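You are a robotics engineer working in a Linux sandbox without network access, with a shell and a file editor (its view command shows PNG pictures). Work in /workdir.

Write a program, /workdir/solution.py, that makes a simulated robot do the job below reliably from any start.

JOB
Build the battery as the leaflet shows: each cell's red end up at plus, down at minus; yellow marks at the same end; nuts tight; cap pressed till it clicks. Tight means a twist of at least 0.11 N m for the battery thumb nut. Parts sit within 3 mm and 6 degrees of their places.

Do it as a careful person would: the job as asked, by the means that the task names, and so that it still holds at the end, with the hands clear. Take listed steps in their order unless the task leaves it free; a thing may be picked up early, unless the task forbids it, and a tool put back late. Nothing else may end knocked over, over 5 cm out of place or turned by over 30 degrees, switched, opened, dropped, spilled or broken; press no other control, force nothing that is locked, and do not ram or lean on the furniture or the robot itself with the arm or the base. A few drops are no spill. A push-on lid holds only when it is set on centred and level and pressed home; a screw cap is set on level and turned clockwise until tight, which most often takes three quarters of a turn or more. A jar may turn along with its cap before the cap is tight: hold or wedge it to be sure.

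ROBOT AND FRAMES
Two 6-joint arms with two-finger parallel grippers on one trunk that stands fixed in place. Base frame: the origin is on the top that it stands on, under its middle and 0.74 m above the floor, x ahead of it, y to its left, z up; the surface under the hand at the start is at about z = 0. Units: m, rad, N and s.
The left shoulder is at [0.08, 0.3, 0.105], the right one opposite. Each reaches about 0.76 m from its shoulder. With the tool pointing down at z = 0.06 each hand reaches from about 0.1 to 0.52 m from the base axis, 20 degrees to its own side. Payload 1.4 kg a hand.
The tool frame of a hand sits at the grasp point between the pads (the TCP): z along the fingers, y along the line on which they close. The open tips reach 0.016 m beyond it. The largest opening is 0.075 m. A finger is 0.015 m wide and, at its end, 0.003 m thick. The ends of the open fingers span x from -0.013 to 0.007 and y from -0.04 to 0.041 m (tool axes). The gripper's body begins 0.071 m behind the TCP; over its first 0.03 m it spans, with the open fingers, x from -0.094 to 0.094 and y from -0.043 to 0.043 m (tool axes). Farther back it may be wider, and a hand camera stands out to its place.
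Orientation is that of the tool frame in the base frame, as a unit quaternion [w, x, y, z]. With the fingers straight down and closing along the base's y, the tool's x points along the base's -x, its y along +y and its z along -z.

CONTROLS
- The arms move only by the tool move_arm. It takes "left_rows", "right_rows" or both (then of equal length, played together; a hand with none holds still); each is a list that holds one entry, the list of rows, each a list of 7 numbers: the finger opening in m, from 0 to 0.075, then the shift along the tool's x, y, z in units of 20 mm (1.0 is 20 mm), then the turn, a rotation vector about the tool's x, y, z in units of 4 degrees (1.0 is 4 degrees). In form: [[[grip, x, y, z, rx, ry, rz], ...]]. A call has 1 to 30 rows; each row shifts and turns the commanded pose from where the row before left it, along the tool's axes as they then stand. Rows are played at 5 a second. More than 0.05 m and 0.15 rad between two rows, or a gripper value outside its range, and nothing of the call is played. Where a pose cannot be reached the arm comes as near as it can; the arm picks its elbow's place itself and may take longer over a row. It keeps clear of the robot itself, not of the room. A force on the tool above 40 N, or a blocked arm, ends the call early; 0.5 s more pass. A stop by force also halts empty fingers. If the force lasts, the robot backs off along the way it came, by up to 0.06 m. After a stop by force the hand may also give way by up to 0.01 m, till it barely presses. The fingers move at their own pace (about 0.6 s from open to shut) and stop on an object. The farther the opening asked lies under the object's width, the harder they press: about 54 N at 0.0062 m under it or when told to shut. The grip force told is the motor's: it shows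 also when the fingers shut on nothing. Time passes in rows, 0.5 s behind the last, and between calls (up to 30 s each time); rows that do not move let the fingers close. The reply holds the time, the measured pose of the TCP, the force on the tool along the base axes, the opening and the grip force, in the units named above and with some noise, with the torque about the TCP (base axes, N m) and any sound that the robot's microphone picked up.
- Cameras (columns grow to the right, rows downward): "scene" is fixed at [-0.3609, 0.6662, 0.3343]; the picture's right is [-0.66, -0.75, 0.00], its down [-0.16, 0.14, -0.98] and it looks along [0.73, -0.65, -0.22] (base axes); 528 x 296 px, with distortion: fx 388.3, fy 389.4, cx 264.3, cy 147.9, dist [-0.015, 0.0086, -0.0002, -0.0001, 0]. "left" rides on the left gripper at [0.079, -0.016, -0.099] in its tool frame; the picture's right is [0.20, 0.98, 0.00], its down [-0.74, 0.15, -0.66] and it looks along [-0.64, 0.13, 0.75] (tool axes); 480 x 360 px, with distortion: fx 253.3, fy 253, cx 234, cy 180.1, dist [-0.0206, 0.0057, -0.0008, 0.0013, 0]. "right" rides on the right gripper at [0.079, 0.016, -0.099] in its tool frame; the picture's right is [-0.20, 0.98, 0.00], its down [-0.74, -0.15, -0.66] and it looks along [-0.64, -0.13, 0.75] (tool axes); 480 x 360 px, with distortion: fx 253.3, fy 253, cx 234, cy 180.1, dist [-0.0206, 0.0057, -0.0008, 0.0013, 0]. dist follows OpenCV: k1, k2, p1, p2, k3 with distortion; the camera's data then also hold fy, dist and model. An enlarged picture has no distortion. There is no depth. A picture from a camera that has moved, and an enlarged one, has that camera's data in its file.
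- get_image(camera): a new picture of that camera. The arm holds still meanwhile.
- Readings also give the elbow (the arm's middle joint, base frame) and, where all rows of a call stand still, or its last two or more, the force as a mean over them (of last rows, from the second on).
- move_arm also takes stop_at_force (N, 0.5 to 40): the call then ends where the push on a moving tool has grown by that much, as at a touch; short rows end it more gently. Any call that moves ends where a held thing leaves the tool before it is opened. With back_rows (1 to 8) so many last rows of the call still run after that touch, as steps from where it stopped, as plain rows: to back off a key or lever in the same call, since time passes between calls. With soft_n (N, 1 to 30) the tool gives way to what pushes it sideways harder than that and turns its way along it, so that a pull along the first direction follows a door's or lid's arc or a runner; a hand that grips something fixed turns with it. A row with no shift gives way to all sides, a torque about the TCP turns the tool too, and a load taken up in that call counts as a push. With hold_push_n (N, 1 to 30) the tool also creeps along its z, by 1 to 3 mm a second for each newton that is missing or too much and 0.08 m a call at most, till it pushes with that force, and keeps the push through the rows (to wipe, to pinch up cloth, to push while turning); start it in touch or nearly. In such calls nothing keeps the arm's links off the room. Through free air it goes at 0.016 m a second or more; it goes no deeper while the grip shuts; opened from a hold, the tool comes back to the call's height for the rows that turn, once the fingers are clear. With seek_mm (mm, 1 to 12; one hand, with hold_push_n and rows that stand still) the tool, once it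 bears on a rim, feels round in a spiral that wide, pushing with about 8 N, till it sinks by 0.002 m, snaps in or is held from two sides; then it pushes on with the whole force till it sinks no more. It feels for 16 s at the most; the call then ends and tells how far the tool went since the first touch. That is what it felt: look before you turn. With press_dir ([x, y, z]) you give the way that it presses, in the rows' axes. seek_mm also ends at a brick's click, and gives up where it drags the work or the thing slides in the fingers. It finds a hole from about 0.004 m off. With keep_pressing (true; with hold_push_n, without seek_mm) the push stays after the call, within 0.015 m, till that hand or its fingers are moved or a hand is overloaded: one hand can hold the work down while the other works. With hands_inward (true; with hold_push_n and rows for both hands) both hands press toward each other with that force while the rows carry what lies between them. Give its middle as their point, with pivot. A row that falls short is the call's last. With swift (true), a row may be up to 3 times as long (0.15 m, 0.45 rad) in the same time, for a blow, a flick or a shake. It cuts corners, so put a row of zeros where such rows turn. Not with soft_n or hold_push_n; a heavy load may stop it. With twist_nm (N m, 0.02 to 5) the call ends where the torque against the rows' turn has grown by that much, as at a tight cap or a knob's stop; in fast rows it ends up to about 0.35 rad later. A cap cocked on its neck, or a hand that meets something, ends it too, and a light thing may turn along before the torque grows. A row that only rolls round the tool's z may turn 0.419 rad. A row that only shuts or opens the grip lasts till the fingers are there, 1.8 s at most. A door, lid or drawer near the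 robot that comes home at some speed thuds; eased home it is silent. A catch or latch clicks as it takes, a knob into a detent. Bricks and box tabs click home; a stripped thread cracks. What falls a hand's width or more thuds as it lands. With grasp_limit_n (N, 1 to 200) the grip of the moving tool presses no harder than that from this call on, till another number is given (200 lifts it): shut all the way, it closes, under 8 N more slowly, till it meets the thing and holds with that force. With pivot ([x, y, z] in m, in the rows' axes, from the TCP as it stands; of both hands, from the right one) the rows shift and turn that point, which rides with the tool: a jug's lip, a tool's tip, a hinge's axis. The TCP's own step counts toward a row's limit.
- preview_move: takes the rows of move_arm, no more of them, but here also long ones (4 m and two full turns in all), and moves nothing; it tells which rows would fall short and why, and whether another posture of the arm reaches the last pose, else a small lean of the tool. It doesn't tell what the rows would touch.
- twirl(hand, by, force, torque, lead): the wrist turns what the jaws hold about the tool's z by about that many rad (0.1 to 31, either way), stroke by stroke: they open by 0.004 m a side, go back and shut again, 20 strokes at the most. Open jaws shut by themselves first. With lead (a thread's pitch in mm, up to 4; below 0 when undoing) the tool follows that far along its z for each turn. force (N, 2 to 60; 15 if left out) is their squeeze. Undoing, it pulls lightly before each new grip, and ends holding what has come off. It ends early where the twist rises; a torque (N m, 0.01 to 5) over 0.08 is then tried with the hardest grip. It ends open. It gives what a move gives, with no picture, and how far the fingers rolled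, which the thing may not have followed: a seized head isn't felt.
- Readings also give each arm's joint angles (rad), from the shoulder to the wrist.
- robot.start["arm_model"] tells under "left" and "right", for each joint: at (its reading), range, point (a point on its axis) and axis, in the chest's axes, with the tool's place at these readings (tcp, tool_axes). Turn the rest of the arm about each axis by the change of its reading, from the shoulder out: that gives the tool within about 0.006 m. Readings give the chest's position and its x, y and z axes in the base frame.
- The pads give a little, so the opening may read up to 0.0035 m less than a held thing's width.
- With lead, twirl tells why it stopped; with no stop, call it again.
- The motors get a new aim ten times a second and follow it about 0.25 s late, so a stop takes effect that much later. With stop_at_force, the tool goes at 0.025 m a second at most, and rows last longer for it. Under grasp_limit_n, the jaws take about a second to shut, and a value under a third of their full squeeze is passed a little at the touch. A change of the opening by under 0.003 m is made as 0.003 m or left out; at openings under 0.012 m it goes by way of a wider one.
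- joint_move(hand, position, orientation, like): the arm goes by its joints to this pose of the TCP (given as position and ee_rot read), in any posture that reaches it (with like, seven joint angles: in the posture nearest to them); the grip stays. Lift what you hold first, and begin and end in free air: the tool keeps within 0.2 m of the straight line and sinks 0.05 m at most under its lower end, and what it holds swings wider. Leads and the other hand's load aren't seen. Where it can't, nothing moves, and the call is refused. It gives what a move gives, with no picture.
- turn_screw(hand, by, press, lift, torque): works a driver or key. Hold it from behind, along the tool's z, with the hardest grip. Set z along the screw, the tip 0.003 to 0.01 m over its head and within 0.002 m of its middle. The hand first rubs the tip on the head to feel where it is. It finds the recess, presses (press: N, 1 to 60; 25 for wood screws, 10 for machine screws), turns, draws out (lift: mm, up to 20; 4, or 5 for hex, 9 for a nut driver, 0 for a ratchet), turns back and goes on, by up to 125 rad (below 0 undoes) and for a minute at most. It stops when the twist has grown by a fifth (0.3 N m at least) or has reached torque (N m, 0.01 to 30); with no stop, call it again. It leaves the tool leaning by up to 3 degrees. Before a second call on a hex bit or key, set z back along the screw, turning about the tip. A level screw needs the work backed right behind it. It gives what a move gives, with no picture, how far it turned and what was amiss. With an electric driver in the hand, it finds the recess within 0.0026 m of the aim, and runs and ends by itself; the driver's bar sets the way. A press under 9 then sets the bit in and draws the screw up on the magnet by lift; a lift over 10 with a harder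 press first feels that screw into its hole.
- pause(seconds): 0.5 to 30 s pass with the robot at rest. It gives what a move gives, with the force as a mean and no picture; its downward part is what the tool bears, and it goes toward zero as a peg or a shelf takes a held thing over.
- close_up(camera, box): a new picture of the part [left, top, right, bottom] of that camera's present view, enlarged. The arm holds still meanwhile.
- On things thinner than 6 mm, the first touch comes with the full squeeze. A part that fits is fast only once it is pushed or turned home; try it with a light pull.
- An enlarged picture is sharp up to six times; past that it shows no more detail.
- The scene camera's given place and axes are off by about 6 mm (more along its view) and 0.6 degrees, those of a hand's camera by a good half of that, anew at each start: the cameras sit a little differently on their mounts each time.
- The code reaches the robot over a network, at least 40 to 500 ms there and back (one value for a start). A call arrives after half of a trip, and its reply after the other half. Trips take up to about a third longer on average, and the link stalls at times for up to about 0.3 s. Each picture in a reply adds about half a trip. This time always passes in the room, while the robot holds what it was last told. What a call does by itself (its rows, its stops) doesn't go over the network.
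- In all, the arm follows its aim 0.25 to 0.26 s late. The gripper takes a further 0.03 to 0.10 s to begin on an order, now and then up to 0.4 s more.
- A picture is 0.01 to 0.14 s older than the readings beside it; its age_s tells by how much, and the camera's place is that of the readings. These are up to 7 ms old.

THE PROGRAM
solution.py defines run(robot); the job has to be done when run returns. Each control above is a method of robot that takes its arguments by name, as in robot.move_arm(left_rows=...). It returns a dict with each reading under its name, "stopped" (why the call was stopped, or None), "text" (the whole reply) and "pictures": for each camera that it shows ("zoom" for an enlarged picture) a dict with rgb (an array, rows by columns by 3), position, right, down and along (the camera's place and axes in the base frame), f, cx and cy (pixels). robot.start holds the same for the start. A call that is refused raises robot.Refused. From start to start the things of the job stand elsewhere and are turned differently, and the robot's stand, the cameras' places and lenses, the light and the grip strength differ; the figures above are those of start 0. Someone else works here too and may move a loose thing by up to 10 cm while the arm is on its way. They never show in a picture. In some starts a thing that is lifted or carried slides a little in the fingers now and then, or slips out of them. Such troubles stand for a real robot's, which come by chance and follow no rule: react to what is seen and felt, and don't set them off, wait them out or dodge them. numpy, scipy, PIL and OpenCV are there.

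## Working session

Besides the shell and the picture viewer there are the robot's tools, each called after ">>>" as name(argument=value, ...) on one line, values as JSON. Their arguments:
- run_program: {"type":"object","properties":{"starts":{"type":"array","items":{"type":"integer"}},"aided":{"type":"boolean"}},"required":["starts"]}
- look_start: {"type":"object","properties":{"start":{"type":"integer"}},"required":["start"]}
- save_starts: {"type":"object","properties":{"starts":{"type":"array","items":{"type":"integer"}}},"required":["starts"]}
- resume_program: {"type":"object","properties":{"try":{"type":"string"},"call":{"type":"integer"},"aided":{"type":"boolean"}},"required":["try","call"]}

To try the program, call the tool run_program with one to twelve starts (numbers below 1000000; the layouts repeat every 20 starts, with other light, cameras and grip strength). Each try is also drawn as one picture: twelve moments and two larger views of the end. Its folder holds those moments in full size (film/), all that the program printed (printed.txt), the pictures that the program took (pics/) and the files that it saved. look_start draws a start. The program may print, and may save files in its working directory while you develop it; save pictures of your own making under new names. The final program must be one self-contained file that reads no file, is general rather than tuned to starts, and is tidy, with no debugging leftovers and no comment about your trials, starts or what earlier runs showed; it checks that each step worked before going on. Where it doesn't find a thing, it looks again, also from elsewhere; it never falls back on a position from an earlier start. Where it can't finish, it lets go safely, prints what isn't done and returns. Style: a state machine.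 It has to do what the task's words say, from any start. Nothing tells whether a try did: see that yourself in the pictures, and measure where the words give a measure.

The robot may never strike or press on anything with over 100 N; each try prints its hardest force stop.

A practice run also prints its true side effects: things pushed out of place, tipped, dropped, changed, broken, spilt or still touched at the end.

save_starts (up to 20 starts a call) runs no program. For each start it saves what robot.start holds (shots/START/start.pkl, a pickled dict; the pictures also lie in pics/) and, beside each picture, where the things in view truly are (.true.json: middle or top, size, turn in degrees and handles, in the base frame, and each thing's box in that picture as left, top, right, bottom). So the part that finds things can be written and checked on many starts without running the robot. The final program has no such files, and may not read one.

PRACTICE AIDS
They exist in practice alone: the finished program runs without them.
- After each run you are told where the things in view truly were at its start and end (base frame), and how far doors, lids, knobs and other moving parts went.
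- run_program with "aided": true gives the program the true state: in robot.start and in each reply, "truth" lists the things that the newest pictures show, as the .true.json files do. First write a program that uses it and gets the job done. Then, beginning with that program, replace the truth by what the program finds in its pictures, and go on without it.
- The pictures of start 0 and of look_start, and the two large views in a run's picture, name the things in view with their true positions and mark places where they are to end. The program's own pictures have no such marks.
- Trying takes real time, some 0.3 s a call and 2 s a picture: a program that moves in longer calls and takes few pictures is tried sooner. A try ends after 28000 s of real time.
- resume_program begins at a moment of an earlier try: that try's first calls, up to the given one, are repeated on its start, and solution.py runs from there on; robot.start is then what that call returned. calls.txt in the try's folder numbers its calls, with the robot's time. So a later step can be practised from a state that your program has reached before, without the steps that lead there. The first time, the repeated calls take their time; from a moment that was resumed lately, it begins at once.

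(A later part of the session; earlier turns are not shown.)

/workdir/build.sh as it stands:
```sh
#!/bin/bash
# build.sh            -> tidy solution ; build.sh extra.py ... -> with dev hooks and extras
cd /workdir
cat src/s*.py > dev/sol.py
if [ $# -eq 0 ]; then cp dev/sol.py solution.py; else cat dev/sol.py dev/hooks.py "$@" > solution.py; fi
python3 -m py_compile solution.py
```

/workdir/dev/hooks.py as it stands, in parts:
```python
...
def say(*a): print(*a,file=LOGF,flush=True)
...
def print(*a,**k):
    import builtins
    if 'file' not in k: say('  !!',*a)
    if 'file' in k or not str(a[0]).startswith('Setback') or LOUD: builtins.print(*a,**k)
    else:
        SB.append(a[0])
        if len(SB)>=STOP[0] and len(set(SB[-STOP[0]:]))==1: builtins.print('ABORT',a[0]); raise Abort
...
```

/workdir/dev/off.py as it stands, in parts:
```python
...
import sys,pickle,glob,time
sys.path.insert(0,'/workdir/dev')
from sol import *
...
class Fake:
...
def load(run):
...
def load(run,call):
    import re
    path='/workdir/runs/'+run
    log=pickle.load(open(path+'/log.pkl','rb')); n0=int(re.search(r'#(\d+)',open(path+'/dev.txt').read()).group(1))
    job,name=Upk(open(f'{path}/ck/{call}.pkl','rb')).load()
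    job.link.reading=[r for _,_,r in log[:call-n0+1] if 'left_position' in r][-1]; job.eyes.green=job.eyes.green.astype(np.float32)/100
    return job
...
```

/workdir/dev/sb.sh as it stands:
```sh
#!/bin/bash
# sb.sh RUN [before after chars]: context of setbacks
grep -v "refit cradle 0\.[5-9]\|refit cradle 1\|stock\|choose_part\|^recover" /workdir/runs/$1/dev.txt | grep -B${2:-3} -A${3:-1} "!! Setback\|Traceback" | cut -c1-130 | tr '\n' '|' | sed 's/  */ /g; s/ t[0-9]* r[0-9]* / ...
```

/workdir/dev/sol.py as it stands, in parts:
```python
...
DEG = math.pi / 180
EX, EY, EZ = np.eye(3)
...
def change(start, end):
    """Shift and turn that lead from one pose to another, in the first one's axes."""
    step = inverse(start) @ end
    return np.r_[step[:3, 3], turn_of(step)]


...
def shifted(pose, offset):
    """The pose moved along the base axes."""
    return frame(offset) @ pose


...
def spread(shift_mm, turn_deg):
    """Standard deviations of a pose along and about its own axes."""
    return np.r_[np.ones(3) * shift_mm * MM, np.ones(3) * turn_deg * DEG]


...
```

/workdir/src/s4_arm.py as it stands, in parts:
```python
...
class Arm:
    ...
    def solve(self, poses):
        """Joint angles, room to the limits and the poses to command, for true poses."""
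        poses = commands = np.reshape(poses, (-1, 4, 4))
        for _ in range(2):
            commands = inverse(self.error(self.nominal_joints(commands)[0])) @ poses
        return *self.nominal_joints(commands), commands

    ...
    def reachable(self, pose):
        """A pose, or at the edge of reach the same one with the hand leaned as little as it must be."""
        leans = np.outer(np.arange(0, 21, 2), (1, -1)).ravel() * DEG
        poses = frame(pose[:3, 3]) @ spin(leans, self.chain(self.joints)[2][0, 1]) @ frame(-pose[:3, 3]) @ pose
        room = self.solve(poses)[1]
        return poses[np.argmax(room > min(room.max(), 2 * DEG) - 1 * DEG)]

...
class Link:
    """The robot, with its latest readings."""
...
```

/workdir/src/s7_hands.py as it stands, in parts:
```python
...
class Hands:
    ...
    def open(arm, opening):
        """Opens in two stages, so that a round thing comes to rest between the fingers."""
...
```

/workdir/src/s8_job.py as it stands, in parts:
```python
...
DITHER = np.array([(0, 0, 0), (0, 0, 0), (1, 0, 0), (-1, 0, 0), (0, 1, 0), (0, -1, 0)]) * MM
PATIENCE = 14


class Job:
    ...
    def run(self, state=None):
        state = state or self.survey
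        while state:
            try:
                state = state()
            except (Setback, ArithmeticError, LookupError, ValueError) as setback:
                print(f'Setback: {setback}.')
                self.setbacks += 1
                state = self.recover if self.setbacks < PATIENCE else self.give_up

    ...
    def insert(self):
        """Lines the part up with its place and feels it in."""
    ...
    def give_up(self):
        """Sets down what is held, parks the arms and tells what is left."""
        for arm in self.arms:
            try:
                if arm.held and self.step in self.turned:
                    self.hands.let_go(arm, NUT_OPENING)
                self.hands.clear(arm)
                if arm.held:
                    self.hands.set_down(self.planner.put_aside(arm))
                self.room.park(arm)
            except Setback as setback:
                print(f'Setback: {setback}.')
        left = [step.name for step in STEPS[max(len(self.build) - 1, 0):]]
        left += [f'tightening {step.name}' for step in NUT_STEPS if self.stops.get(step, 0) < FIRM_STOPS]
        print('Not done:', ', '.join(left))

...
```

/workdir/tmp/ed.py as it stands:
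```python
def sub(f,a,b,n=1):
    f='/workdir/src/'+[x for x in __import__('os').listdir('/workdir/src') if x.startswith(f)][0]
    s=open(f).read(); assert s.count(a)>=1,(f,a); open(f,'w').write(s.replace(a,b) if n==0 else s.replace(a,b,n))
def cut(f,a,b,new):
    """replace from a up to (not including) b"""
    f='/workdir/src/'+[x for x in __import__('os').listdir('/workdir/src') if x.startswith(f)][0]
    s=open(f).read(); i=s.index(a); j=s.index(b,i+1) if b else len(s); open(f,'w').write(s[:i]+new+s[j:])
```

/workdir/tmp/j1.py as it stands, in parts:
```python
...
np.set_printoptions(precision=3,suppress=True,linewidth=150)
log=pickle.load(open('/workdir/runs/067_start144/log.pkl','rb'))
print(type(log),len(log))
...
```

```bash
cd /workdir/tmp; cat > e71.py <<'E'
from ed import *
sub('s8','except (Setback, ArithmeticError, LookupError, ValueError) as setback:','except TROUBLES as setback:')
sub('s8','''            except Setback as setback:
                print(f'Setback: {setback}.')
        left =''','''            except TROUBLES as setback:
                print(f'Setback: {setback}.')
        left =''')
sub('s8','PATIENCE = 14\n','PATIENCE = 14\nTROUBLES = Setback, ArithmeticError, LookupError, ValueError\n')
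E
python3 e71.py; cd ..; python3 - <<'E'
s=open('dev/hooks.py').read()
s=s.replace("    if 'file' not in k: say('  !!',*a)\n","    if 'file' not in k: say('  !!',*a)\n    if 'file' not in k and sys.exc_info()[0] not in (None,Setback): say(traceback.format_exc()); builtins.print('EXCEPTION',a[0])\n")
open('dev/hooks.py','w').write(s)
E
./build.sh /dev/null; cat > tmp/t71.py <<'E'
import sys; sys.path.insert(0,'/workdir/dev')
from off import *
log=pickle.load(open('/workdir/runs/067_start144/log.pkl','rb')); link=Link(Fake(log[0][2])); link.reading=log[1056][2]; a=link.arms[1]
for h in (0,.007,.02,.04,.08):
    g=shifted(a.pose,h*EZ); p=a.reachable(g); print(h,a.solve(g)[1]/DEG,a.solve(p)[1]/DEG,change(g,p)/spread(1,1))
E
python3 tmp/t71.py
```

```text
0 [2.3683] [2.3683] [ 0.  0.  0. -0.  0.  0.]
0.007 [0.448] [3.8549] [ 0.      0.      0.      0.9441 -1.763   0.0204]
0.02 [-3.3677] [3.6745] [ 0.      0.      0.      1.8882 -3.526   0.0407]
0.04 [-10.2958] [1.3833] [ 0.      0.      0.      2.8323 -5.2891  0.0611]
0.08 [-26.6654] [3.2964] [  0.       0.       0.       6.6087 -12.3412   0.1426]
```

>>> run_program(starts=[160,163,166,169,170,171,172])

```text
start 160: the program ran to its end; ended at 2094 s after 1573 calls; force stops 0; side effects: none; picture: runs/068_start160/film.png
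truly, at the start (base frame, m): cell cradle middle [0.316, 0.117, 0.048], turned -63.0 degrees; round cell middle [0.281, 0.441, 0.039], turned -111.0 degrees; round cell middle [0.256, 0.359, 0.039], turned -85.0 degrees; round cell middle [0.316, 0.364, 0.039], turned -85.0 degrees; round cell middle [0.275, 0.324, 0.039], turned 21.0 degrees; round cell middle [0.369, 0.241, 0.035], turned -107.0 degrees; link bar middle [0.122, -0.119, 0.005], turned -138.0 degrees; link bar middle [0.183, -0.02, 0.005], turned -99.0 degrees; top holder middle [0.272, -0.08, 0.011], turned -90.0 degrees; terminal block middle [0.322, -0.178, 0.015], turned -90.0 degrees; battery cover middle [0.362, -0.08, 0.009], turned -90.0 degrees; battery thumb nut middle [0.38, -0.178, 0.01], turned -90.0 degrees; battery thumb nut middle [0.38, -0.226, 0.01], turned -90.0 degrees; dust cap middle [0.216, -0.063, 0.011], turned 70.0 degrees; cell tray middle [0.278, 0.361, 0.01], turned -85.0 degrees; battery kit tray middle [0.304, -0.13, 0.005], turned -90.0 degrees
truly, at the end (base frame, m): cell cradle middle [0.319, 0.117, 0.048], turned -99.0 degrees; round cell middle [0.303, 0.094, 0.039], turned 4.0 degrees; round cell middle [0.328, 0.09, 0.039], turned -66.0 degrees; round cell middle [0.336, 0.14, 0.039], turned -34.0 degrees; round cell middle [0.332, 0.115, 0.039], turned -156.0 degrees; top holder middle [0.319, 0.116, 0.074], turned -100.0 degrees; battery cover middle [0.32, 0.117, 0.086], turned -100.0 degrees; battery thumb nut middle [0.311, 0.066, 0.096], turned 50.0 degrees; dust cap middle [0.316, 0.095, 0.098], turned 81.0 degrees; cell tray middle [0.278, 0.361, 0.01], turned -85.0 degrees; battery kit tray middle [0.304, -0.13, 0.005], turned -90.0 degrees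; battery leaflet middle [0.563, 0.082, 0.133], turned -84.0 degrees
The battery is built.
0 setbacks

start 163: the program ran to its end; ended at 2834 s after 1695 calls; force stops 0; side effects: none; picture: runs/068_start163/film.png
truly, at the start (base frame, m): cell cradle middle [0.303, 0.11, 0.048], turned -113.0 degrees; round cell middle [0.272, 0.403, 0.039], turned -90.0 degrees; round cell middle [0.332, 0.403, 0.039], turned -90.0 degrees; round cell middle [0.246, 0.343, 0.039], turned -111.0 degrees; round cell middle [0.298, 0.335, 0.039], turned 65.0 degrees; round cell middle [0.272, 0.288, 0.039], turned -90.0 degrees; round cell middle [0.332, 0.288, 0.039], turned -90.0 degrees; link bar middle [0.142, -0.207, 0.005], turned -82.0 degrees; link bar middle [0.287, -0.227, 0.009], turned -128.0 degrees; top holder middle [0.263, -0.07, 0.011], turned -91.0 degrees; terminal block middle [0.362, -0.193, 0.015], turned -123.0 degrees; battery cover middle [0.353, -0.072, 0.009], turned -91.0 degrees; battery thumb nut middle [0.413, -0.171, 0.006], turned -76.0 degrees; battery thumb nut middle [0.206, -0.088, 0.01], turned 120.0 degrees; dust cap middle [0.342, -0.237, 0.011], turned 118.0 degrees; cell tray middle [0.294, 0.345, 0.01], turned -90.0 degrees
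truly, at the end (base frame, m): cell cradle middle [0.287, 0.12, 0.048], turned -134.0 degrees; round cell middle [0.266, 0.217, 0.011], turned 61.0 degrees; round cell middle [0.261, 0.111, 0.039], turned -56.0 degrees; round cell middle [0.313, 0.13, 0.039], turned 39.0 degrees; round cell middle [0.278, 0.129, 0.039], turned -77.0 degrees; top holder middle [0.287, 0.121, 0.074], turned -134.0 degrees; battery cover middle [0.287, 0.12, 0.086], turned -134.0 degrees; battery thumb nut middle [0.322, 0.158, 0.096], turned -36.0 degrees; battery thumb nut middle [0.251, 0.083, 0.096], turned 30.0 degrees; dust cap middle [0.272, 0.105, 0.098], turned -133.0 degrees; cell tray middle [0.294, 0.345, 0.01], turned -90.0 degrees; battery kit tray middle [0.294, -0.121, 0.005], turned -91.0 degrees; battery leaflet middle [0.574, 0.101, 0.133], turned -88.0 degrees
The battery is built.
3 setbacks

start 166: the program ran to its end; ended at 2762 s after 1681 calls; force stops 0; side effects: none; picture: runs/068_start166/film.png
truly, at the start (base frame, m): cell cradle middle [0.262, 0.163, 0.048], turned 28.0 degrees; round cell middle [0.247, 0.463, 0.039], turned 172.0 degrees; round cell middle [0.339, 0.477, 0.04], turned -79.0 degrees; round cell middle [0.272, 0.395, 0.039], turned -90.0 degrees; round cell middle [0.332, 0.395, 0.039], turned -90.0 degrees; round cell middle [0.272, 0.338, 0.039], turned -90.0 degrees; round cell middle [0.332, 0.338, 0.039], turned -90.0 degrees; link bar middle [0.138, -0.088, 0.005], turned -4.0 degrees; top holder middle [0.272, -0.03, 0.011], turned -90.0 degrees; terminal block middle [0.208, 0.017, 0.015], turned 174.0 degrees; battery cover middle [0.362, -0.03, 0.009], turned -90.0 degrees; battery thumb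 nut middle [0.399, -0.118, 0.01], turned -127.0 degrees; battery thumb nut middle [0.401, -0.177, 0.01], turned -52.0 degrees; dust cap middle [0.339, -0.156, 0.011], turned -102.0 degrees; cell tray middle [0.294, 0.395, 0.01], turned -90.0 degrees; battery kit tray middle [0.304, -0.08, 0.005], turned -90.0 degrees
truly, at the end (base frame, m): cell cradle middle [0.258, 0.183, 0.048], turned -9.0 degrees; round cell middle [0.285, 0.192, 0.039], turned 57.0 degrees; round cell middle [0.281, 0.167, 0.039], turned 137.0 degrees; round cell middle [0.214, 0.228, 0.011], turned -91.0 degrees; round cell middle [0.231, 0.175, 0.039], turned 115.0 degrees; round cell middle [0.235, 0.199, 0.039], turned -96.0 degrees; round cell middle [0.256, 0.171, 0.039], turned -110.0 degrees; top holder middle [0.258, 0.183, 0.074], turned -9.0 degrees; battery cover middle [0.258, 0.183, 0.086], turned -9.0 degrees; battery thumb nut middle [0.31, 0.175, 0.096], turned -88.0 degrees; battery thumb nut middle [0.207, 0.191, 0.096], turned -14.0 degrees; dust cap middle [0.279, 0.179, 0.098], turned -9.0 degrees; cell tray middle [0.291, 0.397, 0.01], turned -89.0 degrees; battery kit tray middle [0.304, -0.08, 0.005], turned -90.0 degrees
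The battery is built.
9 setbacks

start 169: the program ran to its end; ended at 2711 s after 1828 calls; force stops 0; side effects: none; picture: runs/068_start169/film.png
truly, at the start (base frame, m): cell cradle middle [0.336, 0.059, 0.048], turned 131.0 degrees; round cell middle [0.235, 0.323, 0.039], turned 120.0 degrees; round cell middle [0.411, 0.426, 0.011], turned 90.0 degrees; round cell middle [0.272, 0.295, 0.039], turned -90.0 degrees; round cell middle [0.332, 0.295, 0.039], turned -90.0 degrees; round cell middle [0.242, 0.214, 0.039], turned -175.0 degrees; round cell middle [0.301, 0.216, 0.039], turned -41.0 degrees; link bar middle [0.126, -0.194, 0.005], turned 13.0 degrees; link bar middle [0.376, -0.24, 0.009], turned 3.0 degrees; top holder middle [0.256, -0.138, 0.011], turned -89.0 degrees; terminal block middle [0.308, -0.235, 0.015], turned -89.0 degrees; battery cover middle [0.346, -0.136, 0.009], turned -89.0 degrees; battery thumb nut middle [0.29, -0.282, 0.01], turned 160.0 degrees; battery thumb nut middle [0.19, -0.128, 0.01], turned -171.0 degrees; dust cap middle [0.379, -0.293, 0.011], turned -151.0 degrees; cell tray middle [0.294, 0.295, 0.01], turned -90.0 degrees
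truly, at the end (base frame, m): cell cradle middle [0.315, 0.103, 0.048], turned 99.0 degrees; round cell middle [0.327, 0.104, 0.039], turned -91.0 degrees; round cell middle [0.332, 0.08, 0.039], turned -63.0 degrees; top holder middle [0.315, 0.103, 0.074], turned 100.0 degrees; battery cover middle [0.315, 0.103, 0.086], turned 99.0 degrees; battery thumb nut middle [0.324, 0.051, 0.096], turned -135.0 degrees; battery thumb nut middle [0.307, 0.154, 0.096], turned -151.0 degrees; dust cap middle [0.311, 0.124, 0.098], turned -80.0 degrees; cell tray middle [0.294, 0.295, 0.01], turned -90.0 degrees; battery kit tray middle [0.289, -0.187, 0.005], turned -89.0 degrees; battery leaflet middle [0.572, 0.087, 0.133], turned -93.0 degrees
The battery is built.
7 setbacks

start 170: the program ran to its end; ended at 3624 s after 2271 calls; force stops 0; side effects: none; picture: runs/068_start170/film.png
truly, at the start (base frame, m): cell cradle middle [0.344, 0.064, 0.048], turned 10.0 degrees; round cell middle [0.272, 0.303, 0.039], turned -90.0 degrees; round cell middle [0.412, 0.328, 0.01], turned 82.0 degrees; round cell middle [0.266, 0.219, 0.039], turned -142.0 degrees; round cell middle [0.354, 0.202, 0.039], turned 130.0 degrees; round cell middle [0.243, 0.138, 0.035], turned -53.0 degrees; round cell middle [0.303, 0.173, 0.039], turned 30.0 degrees; link bar middle [0.223, -0.347, 0.009], turned -171.0 degrees; link bar middle [0.269, -0.303, 0.009], turned -81.0 degrees; top holder middle [0.254, -0.186, 0.011], turned -81.0 degrees; terminal block middle [0.319, -0.275, 0.015], turned -81.0 degrees; battery cover middle [0.343, -0.172, 0.009], turned -81.0 degrees; battery thumb nut middle [0.367, -0.277, 0.01], turned 158.0 degrees; battery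 thumb nut middle [0.305, -0.346, 0.01], turned 38.0 degrees; dust cap middle [0.411, -0.37, 0.007], turned -136.0 degrees; cell tray middle [0.294, 0.245, 0.01], turned -90.0 degrees
truly, at the end (base frame, m): cell cradle middle [0.315, 0.07, 0.048], turned -15.0 degrees; round cell middle [0.311, 0.058, 0.039], turned -104.0 degrees; round cell middle [0.342, 0.076, 0.039], turned -19.0 degrees; round cell middle [0.287, 0.065, 0.039], turned 105.0 degrees; round cell middle [0.318, 0.082, 0.039], turned -48.0 degrees; round cell middle [0.293, 0.088, 0.039], turned 135.0 degrees; top holder middle [0.314, 0.07, 0.074], turned -15.0 degrees; battery cover middle [0.314, 0.07, 0.086], turned -15.0 degrees; battery thumb nut middle [0.365, 0.057, 0.096], turned -117.0 degrees; battery thumb nut middle [0.264, 0.083, 0.096], turned -95.0 degrees; dust cap middle [0.336, 0.065, 0.098], turned -15.0 degrees; cell tray middle [0.294, 0.245, 0.01], turned -90.0 degrees; battery kit tray middle [0.294, -0.231, 0.005], turned -81.0 degrees; battery leaflet middle [0.574, 0.076, 0.133], turned -92.0 degrees
The battery is built.
2 setbacks

start 171: the program ran to its end; ended at 2156 s after 1594 calls; force stops 0; side effects: none; picture: runs/068_start171/film.png
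truly, at the start (base frame, m): cell cradle middle [0.271, 0.119, 0.048], turned 78.0 degrees; round cell middle [0.266, 0.418, 0.039], turned -87.0 degrees; round cell middle [0.326, 0.421, 0.039], turned -87.0 degrees; round cell middle [0.247, 0.325, 0.039], turned 51.0 degrees; round cell middle [0.329, 0.364, 0.039], turned -87.0 degrees; round cell middle [0.242, 0.283, 0.039], turned 31.0 degrees; round cell middle [0.353, 0.284, 0.039], turned -170.0 degrees; link bar middle [0.268, -0.198, 0.009], turned -90.0 degrees; top holder middle [0.272, -0.08, 0.011], turned -90.0 degrees; terminal block middle [0.322, -0.178, 0.015], turned -90.0 degrees; battery cover middle [0.362, -0.08, 0.009], turned -90.0 degrees; battery thumb nut middle [0.371, -0.167, 0.01], turned 1.0 degrees; battery thumb nut middle [0.38, -0.226, 0.01], turned -90.0 degrees; dust cap middle [0.426, -0.235, 0.007], turned -5.0 degrees; cell tray middle [0.291, 0.362, 0.01], turned -87.0 degrees; battery kit tray middle [0.304, -0.13, 0.005], turned -90.0 degrees
truly, at the end (base frame, m): cell cradle middle [0.264, 0.122, 0.048], turned 63.0 degrees; round cell middle [0.265, 0.149, 0.039], turned 84.0 degrees; round cell middle [0.287, 0.138, 0.039], turned 160.0 degrees; round cell middle [0.242, 0.105, 0.039], turned -76.0 degrees; round cell middle [0.264, 0.093, 0.039], turned -19.0 degrees; round cell middle [0.254, 0.127, 0.039], turned 51.0 degrees; round cell middle [0.276, 0.116, 0.039], turned 64.0 degrees; top holder middle [0.265, 0.122, 0.074], turned 63.0 degrees; battery cover middle [0.265, 0.122, 0.086], turned 63.0 degrees; battery thumb nut middle [0.288, 0.168, 0.096], turned 40.0 degrees; dust cap middle [0.275, 0.142, 0.098], turned -117.0 degrees; cell tray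 middle [0.29, 0.362, 0.01], turned -87.0 degrees; battery kit tray middle [0.304, -0.13, 0.005], turned -90.0 degrees; battery leaflet middle [0.565, 0.124, 0.133], turned -93.0 degrees
The battery is built.
0 setbacks

start 172: the program ran to its end; ended at 2734 s after 1704 calls; force stops 0; side effects: none; picture: runs/068_start172/film.png
truly, at the start (base frame, m): cell cradle middle [0.332, 0.101, 0.048], turned -177.0 degrees; round cell middle [0.235, 0.415, 0.039], turned -9.0 degrees; round cell middle [0.323, 0.409, 0.039], turned -85.0 degrees; round cell middle [0.268, 0.347, 0.039], turned -85.0 degrees; round cell middle [0.306, 0.366, 0.039], turned -117.0 degrees; round cell middle [0.273, 0.29, 0.039], turned -86.0 degrees; round cell middle [0.332, 0.295, 0.039], turned -86.0 degrees; link bar middle [0.217, -0.298, 0.005], turned 149.0 degrees; link bar middle [0.309, -0.23, 0.009], turned 5.0 degrees; top holder middle [0.272, -0.08, 0.011], turned -90.0 degrees; terminal block middle [0.298, -0.182, 0.015], turned 6.0 degrees; battery cover middle [0.362, -0.08, 0.009], turned -90.0 degrees; battery thumb nut middle [0.425, -0.152, 0.006], turned 72.0 degrees; battery thumb nut middle [0.335, -0.165, 0.01], turned -4.0 degrees; dust cap middle [0.262, -0.243, 0.011], turned -10.0 degrees; cell tray middle [0.29, 0.349, 0.01], turned -86.0 degrees
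truly, at the end (base frame, m): cell cradle middle [0.336, 0.112, 0.048], turned 153.0 degrees; round cell middle [0.308, 0.113, 0.039], turned 29.0 degrees; round cell middle [0.364, 0.112, 0.039], turned -62.0 degrees; round cell middle [0.33, 0.102, 0.039], turned -61.0 degrees; battery cover middle [0.336, 0.112, 0.086], turned 153.0 degrees; battery thumb nut middle [0.29, 0.136, 0.096], turned -174.0 degrees; dust cap middle [0.316, 0.122, 0.098], turned -27.0 degrees; cell tray middle [0.29, 0.349, 0.01], turned -85.0 degrees; battery kit tray middle [0.304, -0.13, 0.005], turned -90.0 degrees; battery leaflet middle [0.562, 0.102, 0.133], turned -88.0 degrees
The battery is built.
1 setbacks
```

```bash
cd /workdir; for r in 163 166; do echo == $r; dev/sb.sh 068_start$r 7 4 4500; done
```

```text
== 163
carry #263| plan cell l45(15,3) r45(15,3) r45(38,9) l0(38,9) l0(32,13)| #266 hold cell 0.91 n67 [0.2, 0.1, 0.0] [-0.1, 0.8, -0.1] | sink left 0.3 F 2.3|take #277| plan cell r45(15,3) r45(38,9) l0(38,9) l0(32,13)| #281 refit cell 0.00 n127 [1.9, 11.4, 8.9] [6.6, -0.6, 6.2] wide| !! the cell is no longer where it was.| #293 examined [213.0, 116.0, 0.0] cell 0.66 at [197.0, 93.0, 12.0] lean 93|take #293| plan cell r42(18,6) r45(38,9) l0(38,9) l0(32,13)| #296 refit cell 0.98 n126 [-1.0, -1.6, -0.3] [1.5, -0.6, 0.2] |--| plan cell l60(26,20) l0(26,20) l0(30,8)| #452 hold cell 0.96 n113 [0.6, 0.1, 0.7] [0.1, -2.5, -0.2] | sink left 0.2 F 2.0|take #463| plan cell l0(26,20) l0(30,8)| #466 refit cell 1.00 n132 [0.9, 0.4, -0.0] [0.4, -0.3, -0.0] | #475 move_arm {} {'stopped': 'stopped in row 5 (left hand): the held thing left the tool; the commanded pose is now the measure| !! the left arm was stopped in row 5 (left hand): the held thing left the tool; the commanded pose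 is now the measured | !! the cell has slipped out of the fingers.| #484 examined [287.0, 140.0, 40.0] cell 0.76 at [299.0, 138.0, 39.0] lean 1|take #484| plan cell l30(30,14) l30(19,5) r45(19,5) r45(17,15) l30(17,15) l60(20,12) l0(20,12) l0(30,8)| #487 refit cell 1.00 n39 [-0.6, 0.2, -0.1] [-0.2, 0.6, -0.1] |

== 166
take #180| plan cell l45(20,63) l45(38,22) l0(38,22) l0(26,15)| #183 refit cell 0.94 n126 [-0.9, -0.9, 0.0] [-0.1, -0.2, -0.5] | #192 hold cell 0.95 n59 [0.0, 0.6, 0.0] [1.4, -0.7, 1.4] |carry #192| plan cell l46(38,22) l0(38,22) l0(26,15)| #193 move_arm {} {'stopped': 'stopped in row 4 (left hand): the held thing left the tool; the commanded pose is now the measure| !! the left arm was stopped in row 4 (left hand): the held thing left the tool; the commanded pose is now the measured | !! the cell has slipped out of the fingers.| #202 examined [265.0, 652.0, 0.0] cell 0.64 at [302.0, 636.0, 11.0] lean 90|take #202| plan cell l4(34,63) l0(11,48) l30(11,48) l60(38,21) l0(38,21) l0(26,15)| #205 refit cell 1.00 n142 [-0.3, -0.5, -0.4] [0.4, 1.5, -0.5] |--|take #325| plan cell l30(16,53) l60(30,26) l0(30,26) l0(22,16)| #328 refit cell 0.98 n142 [-3.4, -2.4, -0.1] [0.1, -0.7, -3.6] | #339 hold cell 0.95 n125 [0.7, -0.3, 0.2] [0.1, -0.8, -0.2] |carry #339| plan cell l59(30,26) l0(30,26) l0(22,16)| #340 move_arm {} {'stopped': 'stopped in row 26 (left hand): the held thing left the tool; the commanded pose is now the measur| !! the left arm was stopped in row 26 (left hand): the held thing left the tool; the commanded pose is now the measured| !! the cell has slipped out of the fingers.|examine #346| #351 examined [205.0, 210.0, 9.0] cell 0.74 at [206.0, 211.0, 10.0] lean 90|take #351| !! no way was found to bring the cell to its place.| #360 examined [245.0, 199.0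, 0.0] cell 0.65 at [205.0, 211.0, 10.0] lean 88|take #360| !! no way was found to bring the cell to its place.| #366 examined [240.0, 198.0, 0.0] cell 0.77 at [247.0, 176.0, 38.0] lean 1|take #366| plan cell l46(25,18) l45(25,56) l30(25,56) l60(34,22) l0(34,22) l0(22,16)| #370 refit cell 0.00 n17 [-2.5, -1.2, 0.0] [0.2, 0.0, -0.0] | !! the cell is no longer where it was.| #379 examined [230.0, 197.0, 0.0] cell 0.61 at [205.0, 211.0, 10.0] lean 90|take #379| !! no way was found to bring the cell to its place.| #385 examined [247.0, 202.0, 0.0] cell 0.61 at [248.0, 176.0, 38.0] lean 0|take #385| plan cell l60(25,18) l30(8,51) l30(8,51) l60(34,23) l0(34,23) l0(22,16)| #389 refit cell 0.98 n53 [-1.1, -0.4, 2.9] [-0.6, 0.4, -0.0] wide|--| sink left -1.0 F 4.7|release #785|check #789| #791 refit bar 0.88 n42 [-0.0, 0.5, 0.4] [3.1, -1.0, 0.1] |take #791| plan link bar r1(27,-16) r0(13,12) l0(13,12) l0(25,15)| #795 refit bar 0.00 n65 [4.2, -2.3, 0.4] [-1.0, 1.0, 9.6] wide| !! the link bar is no longer where it was.|take #798| plan link bar l1(31,-12) l0(25,15)| #802 refit bar 0.98 n98 [-0.8, -0.6, 0.2] [-0.2, -0.1, -0.4] | #815 hold bar 1.00 n56 [-0.3, 0.8, -0.4] [-0.3, 0.0, -0.2] |
```

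View /workdir/runs/068_start163/film.png

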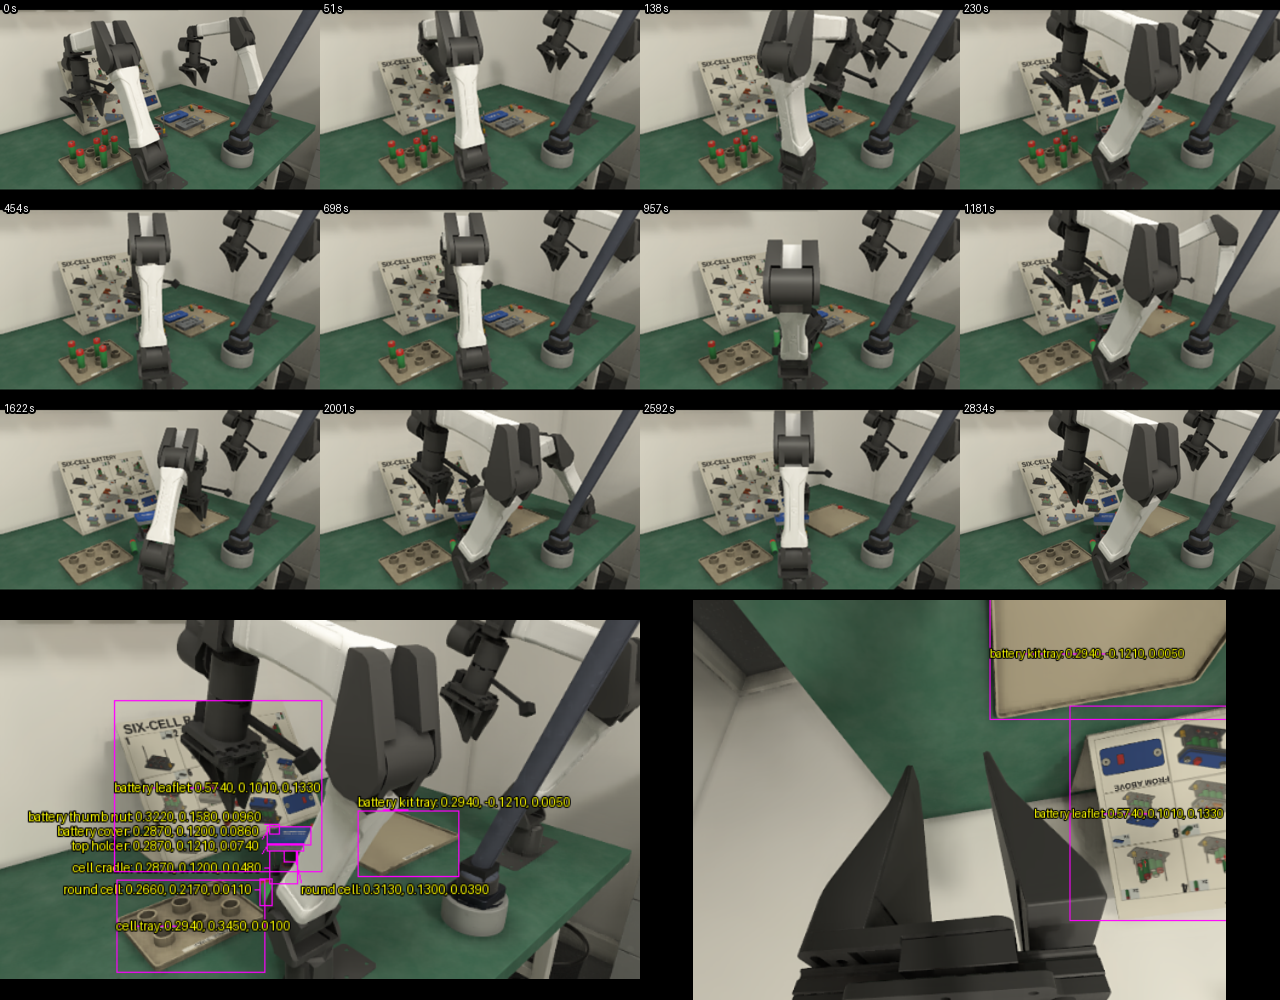

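```bash
cd /workdir; for r in 169 170 172; do echo == $r; dev/sb.sh 068_start$r 4 2 2600; done; cat dev/vw.py; sed -n 60,140p dev/off.py
```

```text
== 169
 #494 refit cell 0.97 n72 [-0.2, -0.0, 0.1] [-0.1, 0.0, -0.0] |take #494| plan cell l60(27,30) l30(18,52) l30(18,52) l60(24,6) l0(24,6) l0(28,11)| #497 refit cell 0.00 n0 [0.0, 0.0, 0.0] [0.0, 0.0, 0.0] wide| !! the cell is no longer where it was.|examine #502| #507 examined [265.0, 296.0, 39.0] cell 0.83 at [266.0, 296.0, 39.0] lean 0|take #507| plan cell l60(27,30) l30(18,52) l30(18,52) l60(24,6) l0(24,6) l0(28,11)| #510 refit cell 0.00 n0 [0.0, 0.0, 0.0] [0.0, 0.0, 0.0] wide| !! the cell is no longer where it was.| #519 examined [270.0, 288.0, 20.0] cell 0.84 at [266.0, 298.0, 39.0] lean 2|take #519| plan cell l58(26,30) l30(18,52) l30(18,52) l60(24,6) l0(24,6) l0(28,11)| #523 refit cell 0.00 n1 [0.5, -0.7, -1.0] [0.1, 0.3, 0.0] wide| !! the cell is no longer where it was.| #532 examined [264.0, 286.0, 20.0] cell 0.85 at [266.0, 297.0, 38.0] lean 0|take #532| plan cell l60(27,30) l30(18,52) l30(18,52) l60(24,6) l0(24,6) l0(28,11)| #535 refit cell 0.00 n0 [0.0, 0.0, 0.0] [0.0, 0.0, 0.0] wide| !! the cell is no longer where it was.| #545 examined [291.0, 267.0, 20.0] cell 0.81 at [266.0, 297.0, 39.0] lean 2|take #545|--| spiral True 1 [-0.8, 0.4, -3.1, -2.6]| spiral True 1 [-0.1, 0.4, -2.0, 0.2]| spiral True 1 [-0.5, 0.1, -3.2, -0.7]| sink left 8.4 F 0.5| !! the top holder did not go in.|carry #751| plan top holder l0(30,10)|--| #855 refit bar 1.00 n42 [-0.2, 0.4, -0.3] [-0.1, -0.7, 0.4] |take #855| plan link bar r29(12,-19) r30(25,-2) l0(25,-2) l0(32,10)| #859 refit bar 0.00 n81 [-0.3, 0.2, -0.0] [-0.1, -0.1, -0.4] wide| !! the link bar is no longer where it was.|take #862| plan link bar l1(13,-11) l0(32,10)|--| gauge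 -1.7 F 4.0|insert #1761| spiral False 10 [-0.6, -1.0, 0.2, 1.3]| sink left 5.8 F 4.8| !! the dust cap did not go in.|carry #1785| plan dust cap l0(31,13)|

== 170
survey #0|calibrate #16| !! there is no free way for the right arm.|place_cradle #204| #218 hold cradle 0.93 n584 [-0.6, 0.6, -0.7] [0.3, 0.2, -0.2] |--| #1019 refit cover 0.84 n156 [-0.1, 0.0, 0.2] [0.1, 0.2, 0.0] |take #1019| plan thumb nut r0(37,-28) r0(35,0) l0(35,0) l0(37,9)| #1023 refit nut 0.00 n61 [0.0, 0.0, 0.0] [0.0, 0.0, 0.0] wide| !! the thumb nut is no longer where it was.|examine #1029| #1034 examined [346.0, -188.0, 9.0] thumb nut 0.89 at [346.0, -188.0, 10.0] lean 0|

== 172
 sink left -9.9 F 0.1|take #192| plan cell l60(19,6) l30(16,6) r45(16,6) r45(20,11) l0(20,11) l0(33,12)| #195 refit cell 0.00 n129 [-4.3, -10.4, -4.6] [19.9, -12.3, -0.1] wide| !! the cell is no longer where it was.|examine #200| #205 examined [188.0, 54.0, 11.0] cell 0.67 at [189.0, 55.0, 10.0] lean 89|

"""vw.py RUN call... : pictures with the fitted edges"""
import sys; sys.path.insert(0,'/workdir/dev')
from off import *
import re
run=sys.argv[1]; path='/workdir/runs/'+run
log=pickle.load(open(path+'/log.pkl','rb')); n0=int(re.search(r'#(\d+)',open(path+'/dev.txt').read()).group(1)); V=pickle.load(open(path+'/views.pkl','rb'))
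ims=[]
for c in map(int,sys.argv[2:]):
    n,k,r=log[c-n0]; p=r['pictures']['zoom']; im=np.ascontiguousarray(p['rgb'][...,::-1])
    vs=[v for v in V if v[0]==c]
    if vs:
        v=View.__new__(View); v.tool,v.pose=vs[-1][2:4]; v.eye=v.pose[:3,3]; v.hand=hand_hulls(vs[-1][4]); v.focal,v.centre=p['f'],np.array([p['cx'],p['cy']]); v.size=np.array([480,360])
        for w in vs:
            ts=[Thing(KINDS[a],b) for a,b,m in w[5] if m]; os_=[Thing(KINDS[a],b) for a,b,m in w[5] if not m]
            for u in v.project(v.edges(ts,os_)[0])[0]: cv2.circle(im,tuple(np.round(u).astype(int)),0 if len(ts)>1 else 1,(0,255,255) if w[1]=='cradle' else (255,0,255),-1)
    cv2.putText(im,str(c),(3,14),0,.5,(255,255,255),1); ims.append(im)
tile(ims,min(3,len(ims)) if len(ims)!=4 else 2)
    def persistent_load(s,p): return KINDS[p[1]] if p[0]=='kind' else STEPS[p[1]] if p[0]=='step' else getattr(sol,p[1]) if p[0]=='class' else None
def load(run,call):
    import re
    path='/workdir/runs/'+run
    log=pickle.load(open(path+'/log.pkl','rb')); n0=int(re.search(r'#(\d+)',open(path+'/dev.txt').read()).group(1))
    job,name=Upk(open(f'{path}/ck/{call}.pkl','rb')).load()
    job.link.reading=[r for _,_,r in log[:call-n0+1] if 'left_position' in r][-1]; job.eyes.green=job.eyes.green.astype(np.float32)/100
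    return job
def r1(v,s=MM,d=1): return np.round(np.asarray(v)/s,d).tolist()
TRUE={'cell':'round cell','top holder':'top holder','link bar':'link bar','terminal block':'terminal block','cover':'battery cover','thumb nut':'battery thumb nut','dust cap':'dust cap','cradle':'cell cradle'}
def saved_views(run):
    """(call, view, moved things, others, truth, gap)"""
    import re
    path='/workdir/runs/'+run
    log=pickle.load(open(path+'/log.pkl','rb')); n0=int(re.search(r'#(\d+)',open(path+'/dev.txt').read()).group(1)); V=pickle.load(open(path+'/views.pkl','rb'))
    tints={}
    for w in V:
        n,k,r=log[w[0]-n0]; p=r['pictures']['zoom']
        v=View.__new__(View); v.tool,v.pose=w[2:4]; v.eye=v.pose[:3,3]; v.hand=hand_hulls(w[4]); v.focal,v.centre=p['f'],np.array([p['cx'],p['cy']]); v.size=np.array(p['rgb'].shape[1::-1])
        v.arm=tints.setdefault(k['camera'],Fake(None)); v.arm.__dict__.setdefault('tint',np.zeros(3,np.float32))
        v.raw=p['rgb']; v.rgb=cv2.GaussianBlur(p['rgb'].astype(np.float32),(0,0),.7); v.features=colour_features(v.rgb); v.features-=v.colour_cast(); v.maps={}; v.free=v.mask([(v.tool,v.hand)])
        yield w[0],v,[Thing(KINDS[a],b) for a,b,m in w[5] if m],[Thing(KINDS[a],b) for a,b,m in w[5] if not m],r.get('truth'),w[4]
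```

```bash
cd /workdir; sed -n 112,250p src/s2_shapes.py; sed -n 296,316p src/s2_shapes.py
```

```text
        self.centre = corners.mean(0)
        self.reach = length(corners - self.centre).max() + 2 * margin
        self.colour = COLOUR_INDEX['finger']


def disc(colour, diameter, z, at=(0, 0), **options):
    return Solid(colour, (diameter, diameter), diameter / 2, z, at, **options)


def layer(z, number=1):
    return z, z + 0.02 * number


class Kind:
    """A sort of thing: its solids, the coloured spots that give it away and how it can lie.

    Of a thing that is told by its top alone, only the colours that are open to the sky count.
    A thing that mirrors its surroundings has other guises, on its side and upside down.
    """

    def __init__(self, name, solids, anchors, symmetry=1, lies=(), by_top=False, guises=None):
        self.name, self.solids, self.symmetry = name, solids, symmetry
        self.guises = (self, *(guises or (self, self)))
        self.bulk = [solid for solid in solids if not solid.is_mark]
        self.low = np.min([solid.centre - solid.half for solid in self.bulk], axis=0)
        self.high = np.max([solid.centre + solid.half for solid in self.bulk], axis=0)
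        self.middle = (self.low + self.high) / 2
        self.radius = length(self.high - self.middle)
        self.corners = np.stack(np.meshgrid(*np.c_[self.low, self.high]), -1).reshape(-1, 3)
        self.anchors = [(COLOUR_INDEX[colour], np.array(place) * MM, area * MM * MM)
                        for colour, place, area in anchors]
        pitch = length(self.high - self.low) / 28
        rows = []
        for solid in solids:
            step = solid.half[:2].min() / 6 if solid.is_mark else pitch
            points, normals = solid.skin(step)
            bare = np.all([other.distance(points + 1e-5 * normals) > 0 for other in solids], axis=0)
            rows.append(np.c_[points, normals, np.tile((solid.colour, step ** 2), (len(points), 1))][bare])
        rows = np.vstack(rows)
        if by_top:
            above = rows[:, :3] + np.arange(1, 100, 3)[:, None, None] * MM * EZ
            rows = rows[(rows[:, 5] > 0) & np.all([solid.distance(above) > 0 for solid in self.bulk], axis=(0, 1))]
        self.patches = []
        for colour in np.unique(rows[:, 6]):
            own = rows[rows[:, 6] == colour]
            weight = own[:, 7].sum() ** 0.3
            own = own[RANDOM.permutation(len(own))[:120]]
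            self.patches.append((int(colour), own[:, :3], own[:, 3:6], weight))
        self.hull = np.vstack([points for solid in self.bulk for points in (
            solid.skin(max(pitch * 1.5, 7 * MM))[0], *(solid.rim[::3] + up * solid.half[2] * EZ for up in (1, -1)))])
        self.rests = [self.resting(frame(turn=np.array(turn) * DEG)) for turn in ((0, 0, 0), *lies)]

    def guise(self, pose):
        return self.guises[np.searchsorted((68 * DEG, 112 * DEG), lean(pose))]

    def alike(self, pose, like):
        """The pose turned, as the thing's symmetry allows, to be nearest to another one."""
        angle = heading(inverse(pose) @ like)
        if self.symmetry:
            angle = round(angle * self.symmetry / (2 * math.pi)) * 2 * math.pi / self.symmetry
        return pose @ spin(angle)

    def resting(self, turn):
        """The turned thing with its middle over the origin and its lowest point at z = 0."""
        middle = apply(turn, self.middle)
        return shifted(turn, (-middle[0], -middle[1], -apply(turn, self.hull)[:, 2].min()))


ROD_X, ROD_TOP, CRADLE_TOP = 52, 96, 32
POCKETS = [(0, 12.5), (0, -12.5), (-25, 12.5), (-25, -12.5), (25, 12.5), (25, -12.5)]


def is_plus(pocket):
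    """The red rings, as the leaflet has them with the yellow end towards +x."""
    return (pocket[0] == 0) == (pocket[1] > 0)


CRADLE = Kind('cradle', [
    Solid('slate', (81.8, 58), 5, (3, CRADLE_TOP), fillet=0.6), Solid('slate', (124, 58), 8, (0, 3), fillet=0.3),
    disc('yellow', 14, (3, 19.6), (ROD_X, 0), fillet=0.4), disc('slate', 14, (3, 19.6), (-ROD_X, 0)),
    *[disc('rod', 4, (19.6, 84.4), (x, 0)) for x in (ROD_X, -ROD_X)],
    *[disc('white', 4.05, (84.4, 95), (x, 0)) for x in (ROD_X, -ROD_X)],
    *[disc('white', 2.4, (95, ROD_TOP), (x, 0), edges=False) for x in (ROD_X, -ROD_X)],
    *[disc('red' if is_plus(at) else 'white', 25.2, layer(CRADLE_TOP), at) for at in POCKETS],
    *[disc('dark', 21.6, layer(CRADLE_TOP, 2), at, edges=False) for at in POCKETS]],
    anchors=[('red', (0, 12.5, CRADLE_TOP), 120), ('yellow', (ROD_X, 0, 14), 250)])
CELL = Kind('cell', [
    disc('green', 21.3, (0, 58), fillet=0.45), disc('red', 21.22, (58, 70), fillet=0.75),
    disc('steel', 8, layer(70), edges=False), disc('steel', 17.6, layer(-0.02), edges=False)],
    anchors=[('red', (0, 0, 66), 400)], symmetry=0,
    lies=[(0, 90, 0), (180, 0, 0)])
HOLDER = Kind('top holder', [
    Solid('grey', (124, 58), 8.2, (0, 14), fillet=0.6),
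    *[disc('yellow', 10, layer(14), (47, y)) for y in (17, -17)],
    *[disc('dark', 4.6, layer(14), (x, 0)) for x in (ROD_X, -ROD_X)],
    *[Solid('shade', (39.4, 12.4), 0, layer(14), (-12.5, y)) for y in (12.5, -12.5)],
    Solid('shade', (17.4, 43.4), 0, layer(14), (22, 0))],
    anchors=[('yellow', (47, 17, 14), 78)])
BAR = Kind('link bar', [
    Solid('orange', (26, 11), 1, (2, 10), fillet=1), Solid('copper', (37.6, 10.8), 0.5, (0, 2.4), fillet=0.4)],
    anchors=[('orange', (0, 0, 6), 380)], symmetry=2, lies=[(90, 0, 0), (180, 0, 0)])
BLOCK = Kind('terminal block', [
    Solid('yellow', (8.1, 15.5), 1.5, (9.5, 22), fillet=0.85), Solid('board', (15.5, 41.7), 0.6, (0, 9.5), fillet=0.6),
    *[disc('steel', 5.4, layer(9.5), (0, y), edges=False) for y in (15, -15)]],
    anchors=[('yellow', (0, 0, 17), 200)], symmetry=2, lies=[(0, 90, 0)])
COVER = Kind('cover', [
    Solid('blue', (124, 58), 8.2, (0, 10), fillet=0.8), Solid('dark', (10.4, 18.4), 0, layer(10), (22, 0)),
    *[disc('navy', 4.7, layer(10), (x, 0)) for x in (ROD_X, -ROD_X)]],
    anchors=[('blue', (0, 0, 8), 7000)])
LYING_NUT = Kind('thumb nut', [
    disc('steel', 17.4, (3, 12)), disc('steel', 12, (0, 3)),
    disc('ground', 17.4, layer(12), edges=False), disc('ground', 12, layer(-0.02), edges=False)],
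    anchors=[('steel', (0, 0, 7), 170)])
UPTURNED_NUT = Kind('thumb nut', [
    disc('mirror', 17, (2.2, 12), edges=False), disc('steel', 17.4, (1.95, 2.2)), disc('steel', 10, (0, 2), edges=False),
    disc('dark', 3.5, layer(-0.02))],
    anchors=[])
NUT = Kind('thumb nut', [
    disc('mirror', 17, (0, 12), edges=False), disc('steel', 17.4, layer(12)), disc('dark', 3.8, layer(12, 2))],
    anchors=[('steel', (0, 0, 11), 230), ('dark', (0, 0, 12), 11)], symmetry=0, lies=[(0, 90, 0)],
    guises=(LYING_NUT, UPTURNED_NUT))
CAP = Kind('dust cap', [Solid('red', (14, 22), 2, (0, 13), fillet=1)],
           anchors=[('red', (0, 0, 6.5), 380)], symmetry=2, lies=[(0, 90, 0), (90, 0, 0)])
CAP_SLOT, CAP_LIP = (Solid('red', size, 0, layer(-0.02)).rim for size in ((4.5, 11), (11.3, 19)))
KIT_TRAY = Kind('kit tray', [
    Solid('beige', (260, 220), 10, (0, 4)),
    *[Solid('beige', (244, 3.5), 0, (4, 10), (0, y)) for y in (108.2, -108.2)],
    *[Solid('beige', (3.5, 204), 0, (4, 10), (x, 0)) for x in (128.2, -128.2)],
    *[disc('beige', 6, (4, 10), (x, y), edges=False) for x in (125, -125) for y in (105, -105)]],
    anchors=[], symmetry=2)
CELL_TRAY = Kind('cell tray', [Solid('beige', (190, 150), 10, (0, 10)),
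                               Solid('beige', (150, 100), 10, (10, 20), edges=False)], anchors=[], symmetry=2)
LEAFLET = Kind('leaflet', [Solid('paper', (325, 420), 0, (-150, 0), (162.5, 0))], anchors=[])
WALL = Kind('wall', [Solid('paper', (300, 3000), 0, (0, 1500), (150, 0))], anchors=[])
LEAFLET_SLOPE, LEAFLET_DEPTH = 54.5 * DEG, 0.193
TRAY_FLOOR = 4 * MM


class Thing:


def hand_spheres(gap):
    """Spheres (x, y, z, radius) that fill the hand and its camera."""
    spheres = []
    for z in np.r_[14.5:0:-3.5, -2:-20:-5, -24:-55:-9] * MM:
        back, front, thickness = (np.interp(-z, -FINGER[:, 0], FINGER[:, k]) for k in (1, 2, 3))
        radius = thickness / 2
        for x in np.linspace(back + radius, front - radius, 2 + int((front - back) / (1.5 * thickness))):
            spheres += [(x, hand * (gap / 2 + radius), z, radius) for hand in (1, -1)]
    spheres += [(x, y, z, 0.011) for x in np.linspace(-0.096, -0.002, 7)
                for y in np.linspace(-0.038, 0.038, 6) for z in (-0.066, -0.088)]
    spheres += [(x, y, -0.111, 0.02) for x, y in ((0.082, 0.014), (0.082, -0.014), (0.045, 0), (0.01, 0))]
    return np.array(spheres)


# The room that the robot keeps free round its hand when it nears itself, as spheres.
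HAND_BULK = np.array([(-0.002, 0, -0.005, 0.025), (-0.025, 0, -0.065, 0.088), (-0.075, 0, -0.075, 0.04),
                      (0.08, 0, -0.11, 0.035), (0.025, 0, -0.115, 0.03)])
```

```bash
cd /workdir; python3 dev/vw.py 068_start169 497 510 535; cp tmp/a.png tmp/b.png; grep -A14 "take #545" runs/068_start169/dev.txt | cut -c1-150; grep -B12 -A8 "sink left -9.9" runs/068_start172/dev.txt | cut -c1-150
```

```text
take #545 t872 r514 
   plan cell l60(27,30) l30(18,52) l30(18,52) l60(24,6) l0(24,6) l0(28,11)
   #548 refit cell 0.97 n35 [-1.2, -0.1, -0.6] [-1.1, 1.0, -0.4] 
   #558 hold cell 0.97 n74 [-0.7, 0.1, 0.2] [-0.2, -2.1, 0.4] 
carry #558 t892 r524 
   plan cell l32(18,52) l30(18,52) l60(24,6) l0(24,6) l0(28,11)
   #562 hold cell 0.93 n138 [0.0, -0.1, -0.4] [0.0, -1.3, -0.1] 
   sink left 2.9 F 5.1
take #572 t914 r537 
   plan cell l30(18,52) l60(24,6) l0(24,6) l0(28,11)
   #576 refit cell 0.99 n139 [-0.5, -6.8, 0.3] [-0.0, -0.2, 0.3] 
   #585 hold cell 0.98 n123 [0.0, 0.3, -0.4] [-0.1, -0.5, 0.1] 
carry #585 t933 r546 
   plan cell l59(24,6) l0(24,6) l0(28,11)
   #589 hold cell 0.99 n123 [-0.0, 0.1, -0.7] [-0.1, 0.0, 0.2] 
release #158 t264 r179 
check #161 t269 r180 
   #162 refit cradle 0.87 n676 [-0.0, -0.5, 0.7] [0.2, -0.1, -0.1] wide
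   #163 refit cell 1.00 n87 [0.0, 0.0, 0.2] [0.3, -0.5, 0.0] 
choose_part #163 t269 r182 cell 2
take #163 t269 r182 
   plan cell l60(27,29) l30(16,-2) r45(16,-2) r45(22,9) l0(22,9) l0(33,12)
   #166 refit cell 0.99 n102 [-0.9, 2.0, 0.1] [0.1, 0.7, 0.1] 
   #176 hold cell 0.91 n43 [-4.7, 0.4, 7.2] [-0.1, 0.2, -0.0] slid
carry #176 t295 r203 
   plan cell l33(19,6) l60(19,6) l30(16,6) r45(16,6) r45(20,11) l0(20,11) l0(33,12)
   #180 hold cell 0.76 n51 [-0.2, 0.3, 0.1] [0.3, 0.2, 0.2] 
   sink left -9.9 F 0.1
take #192 t334 r232 
   plan cell l60(19,6) l30(16,6) r45(16,6) r45(20,11) l0(20,11) l0(33,12)
   #195 refit cell 0.00 n129 [-4.3, -10.4, -4.6] [19.9, -12.3, -0.1] wide
  !! Setback: the cell is no longer where it was.
recover #196 t342 r236 
choose_part #197 t346 r237 cell 2
   stock cradle(330,105,49)0.75 tray(308,-126,5)0.00 tray(286,352,10)0.00 holder(274,-76,12)0.87 cover(364,-74,9)0.83 block(303,-177,15)0.82 bar(315,-
examine #200 t349 r240 
```

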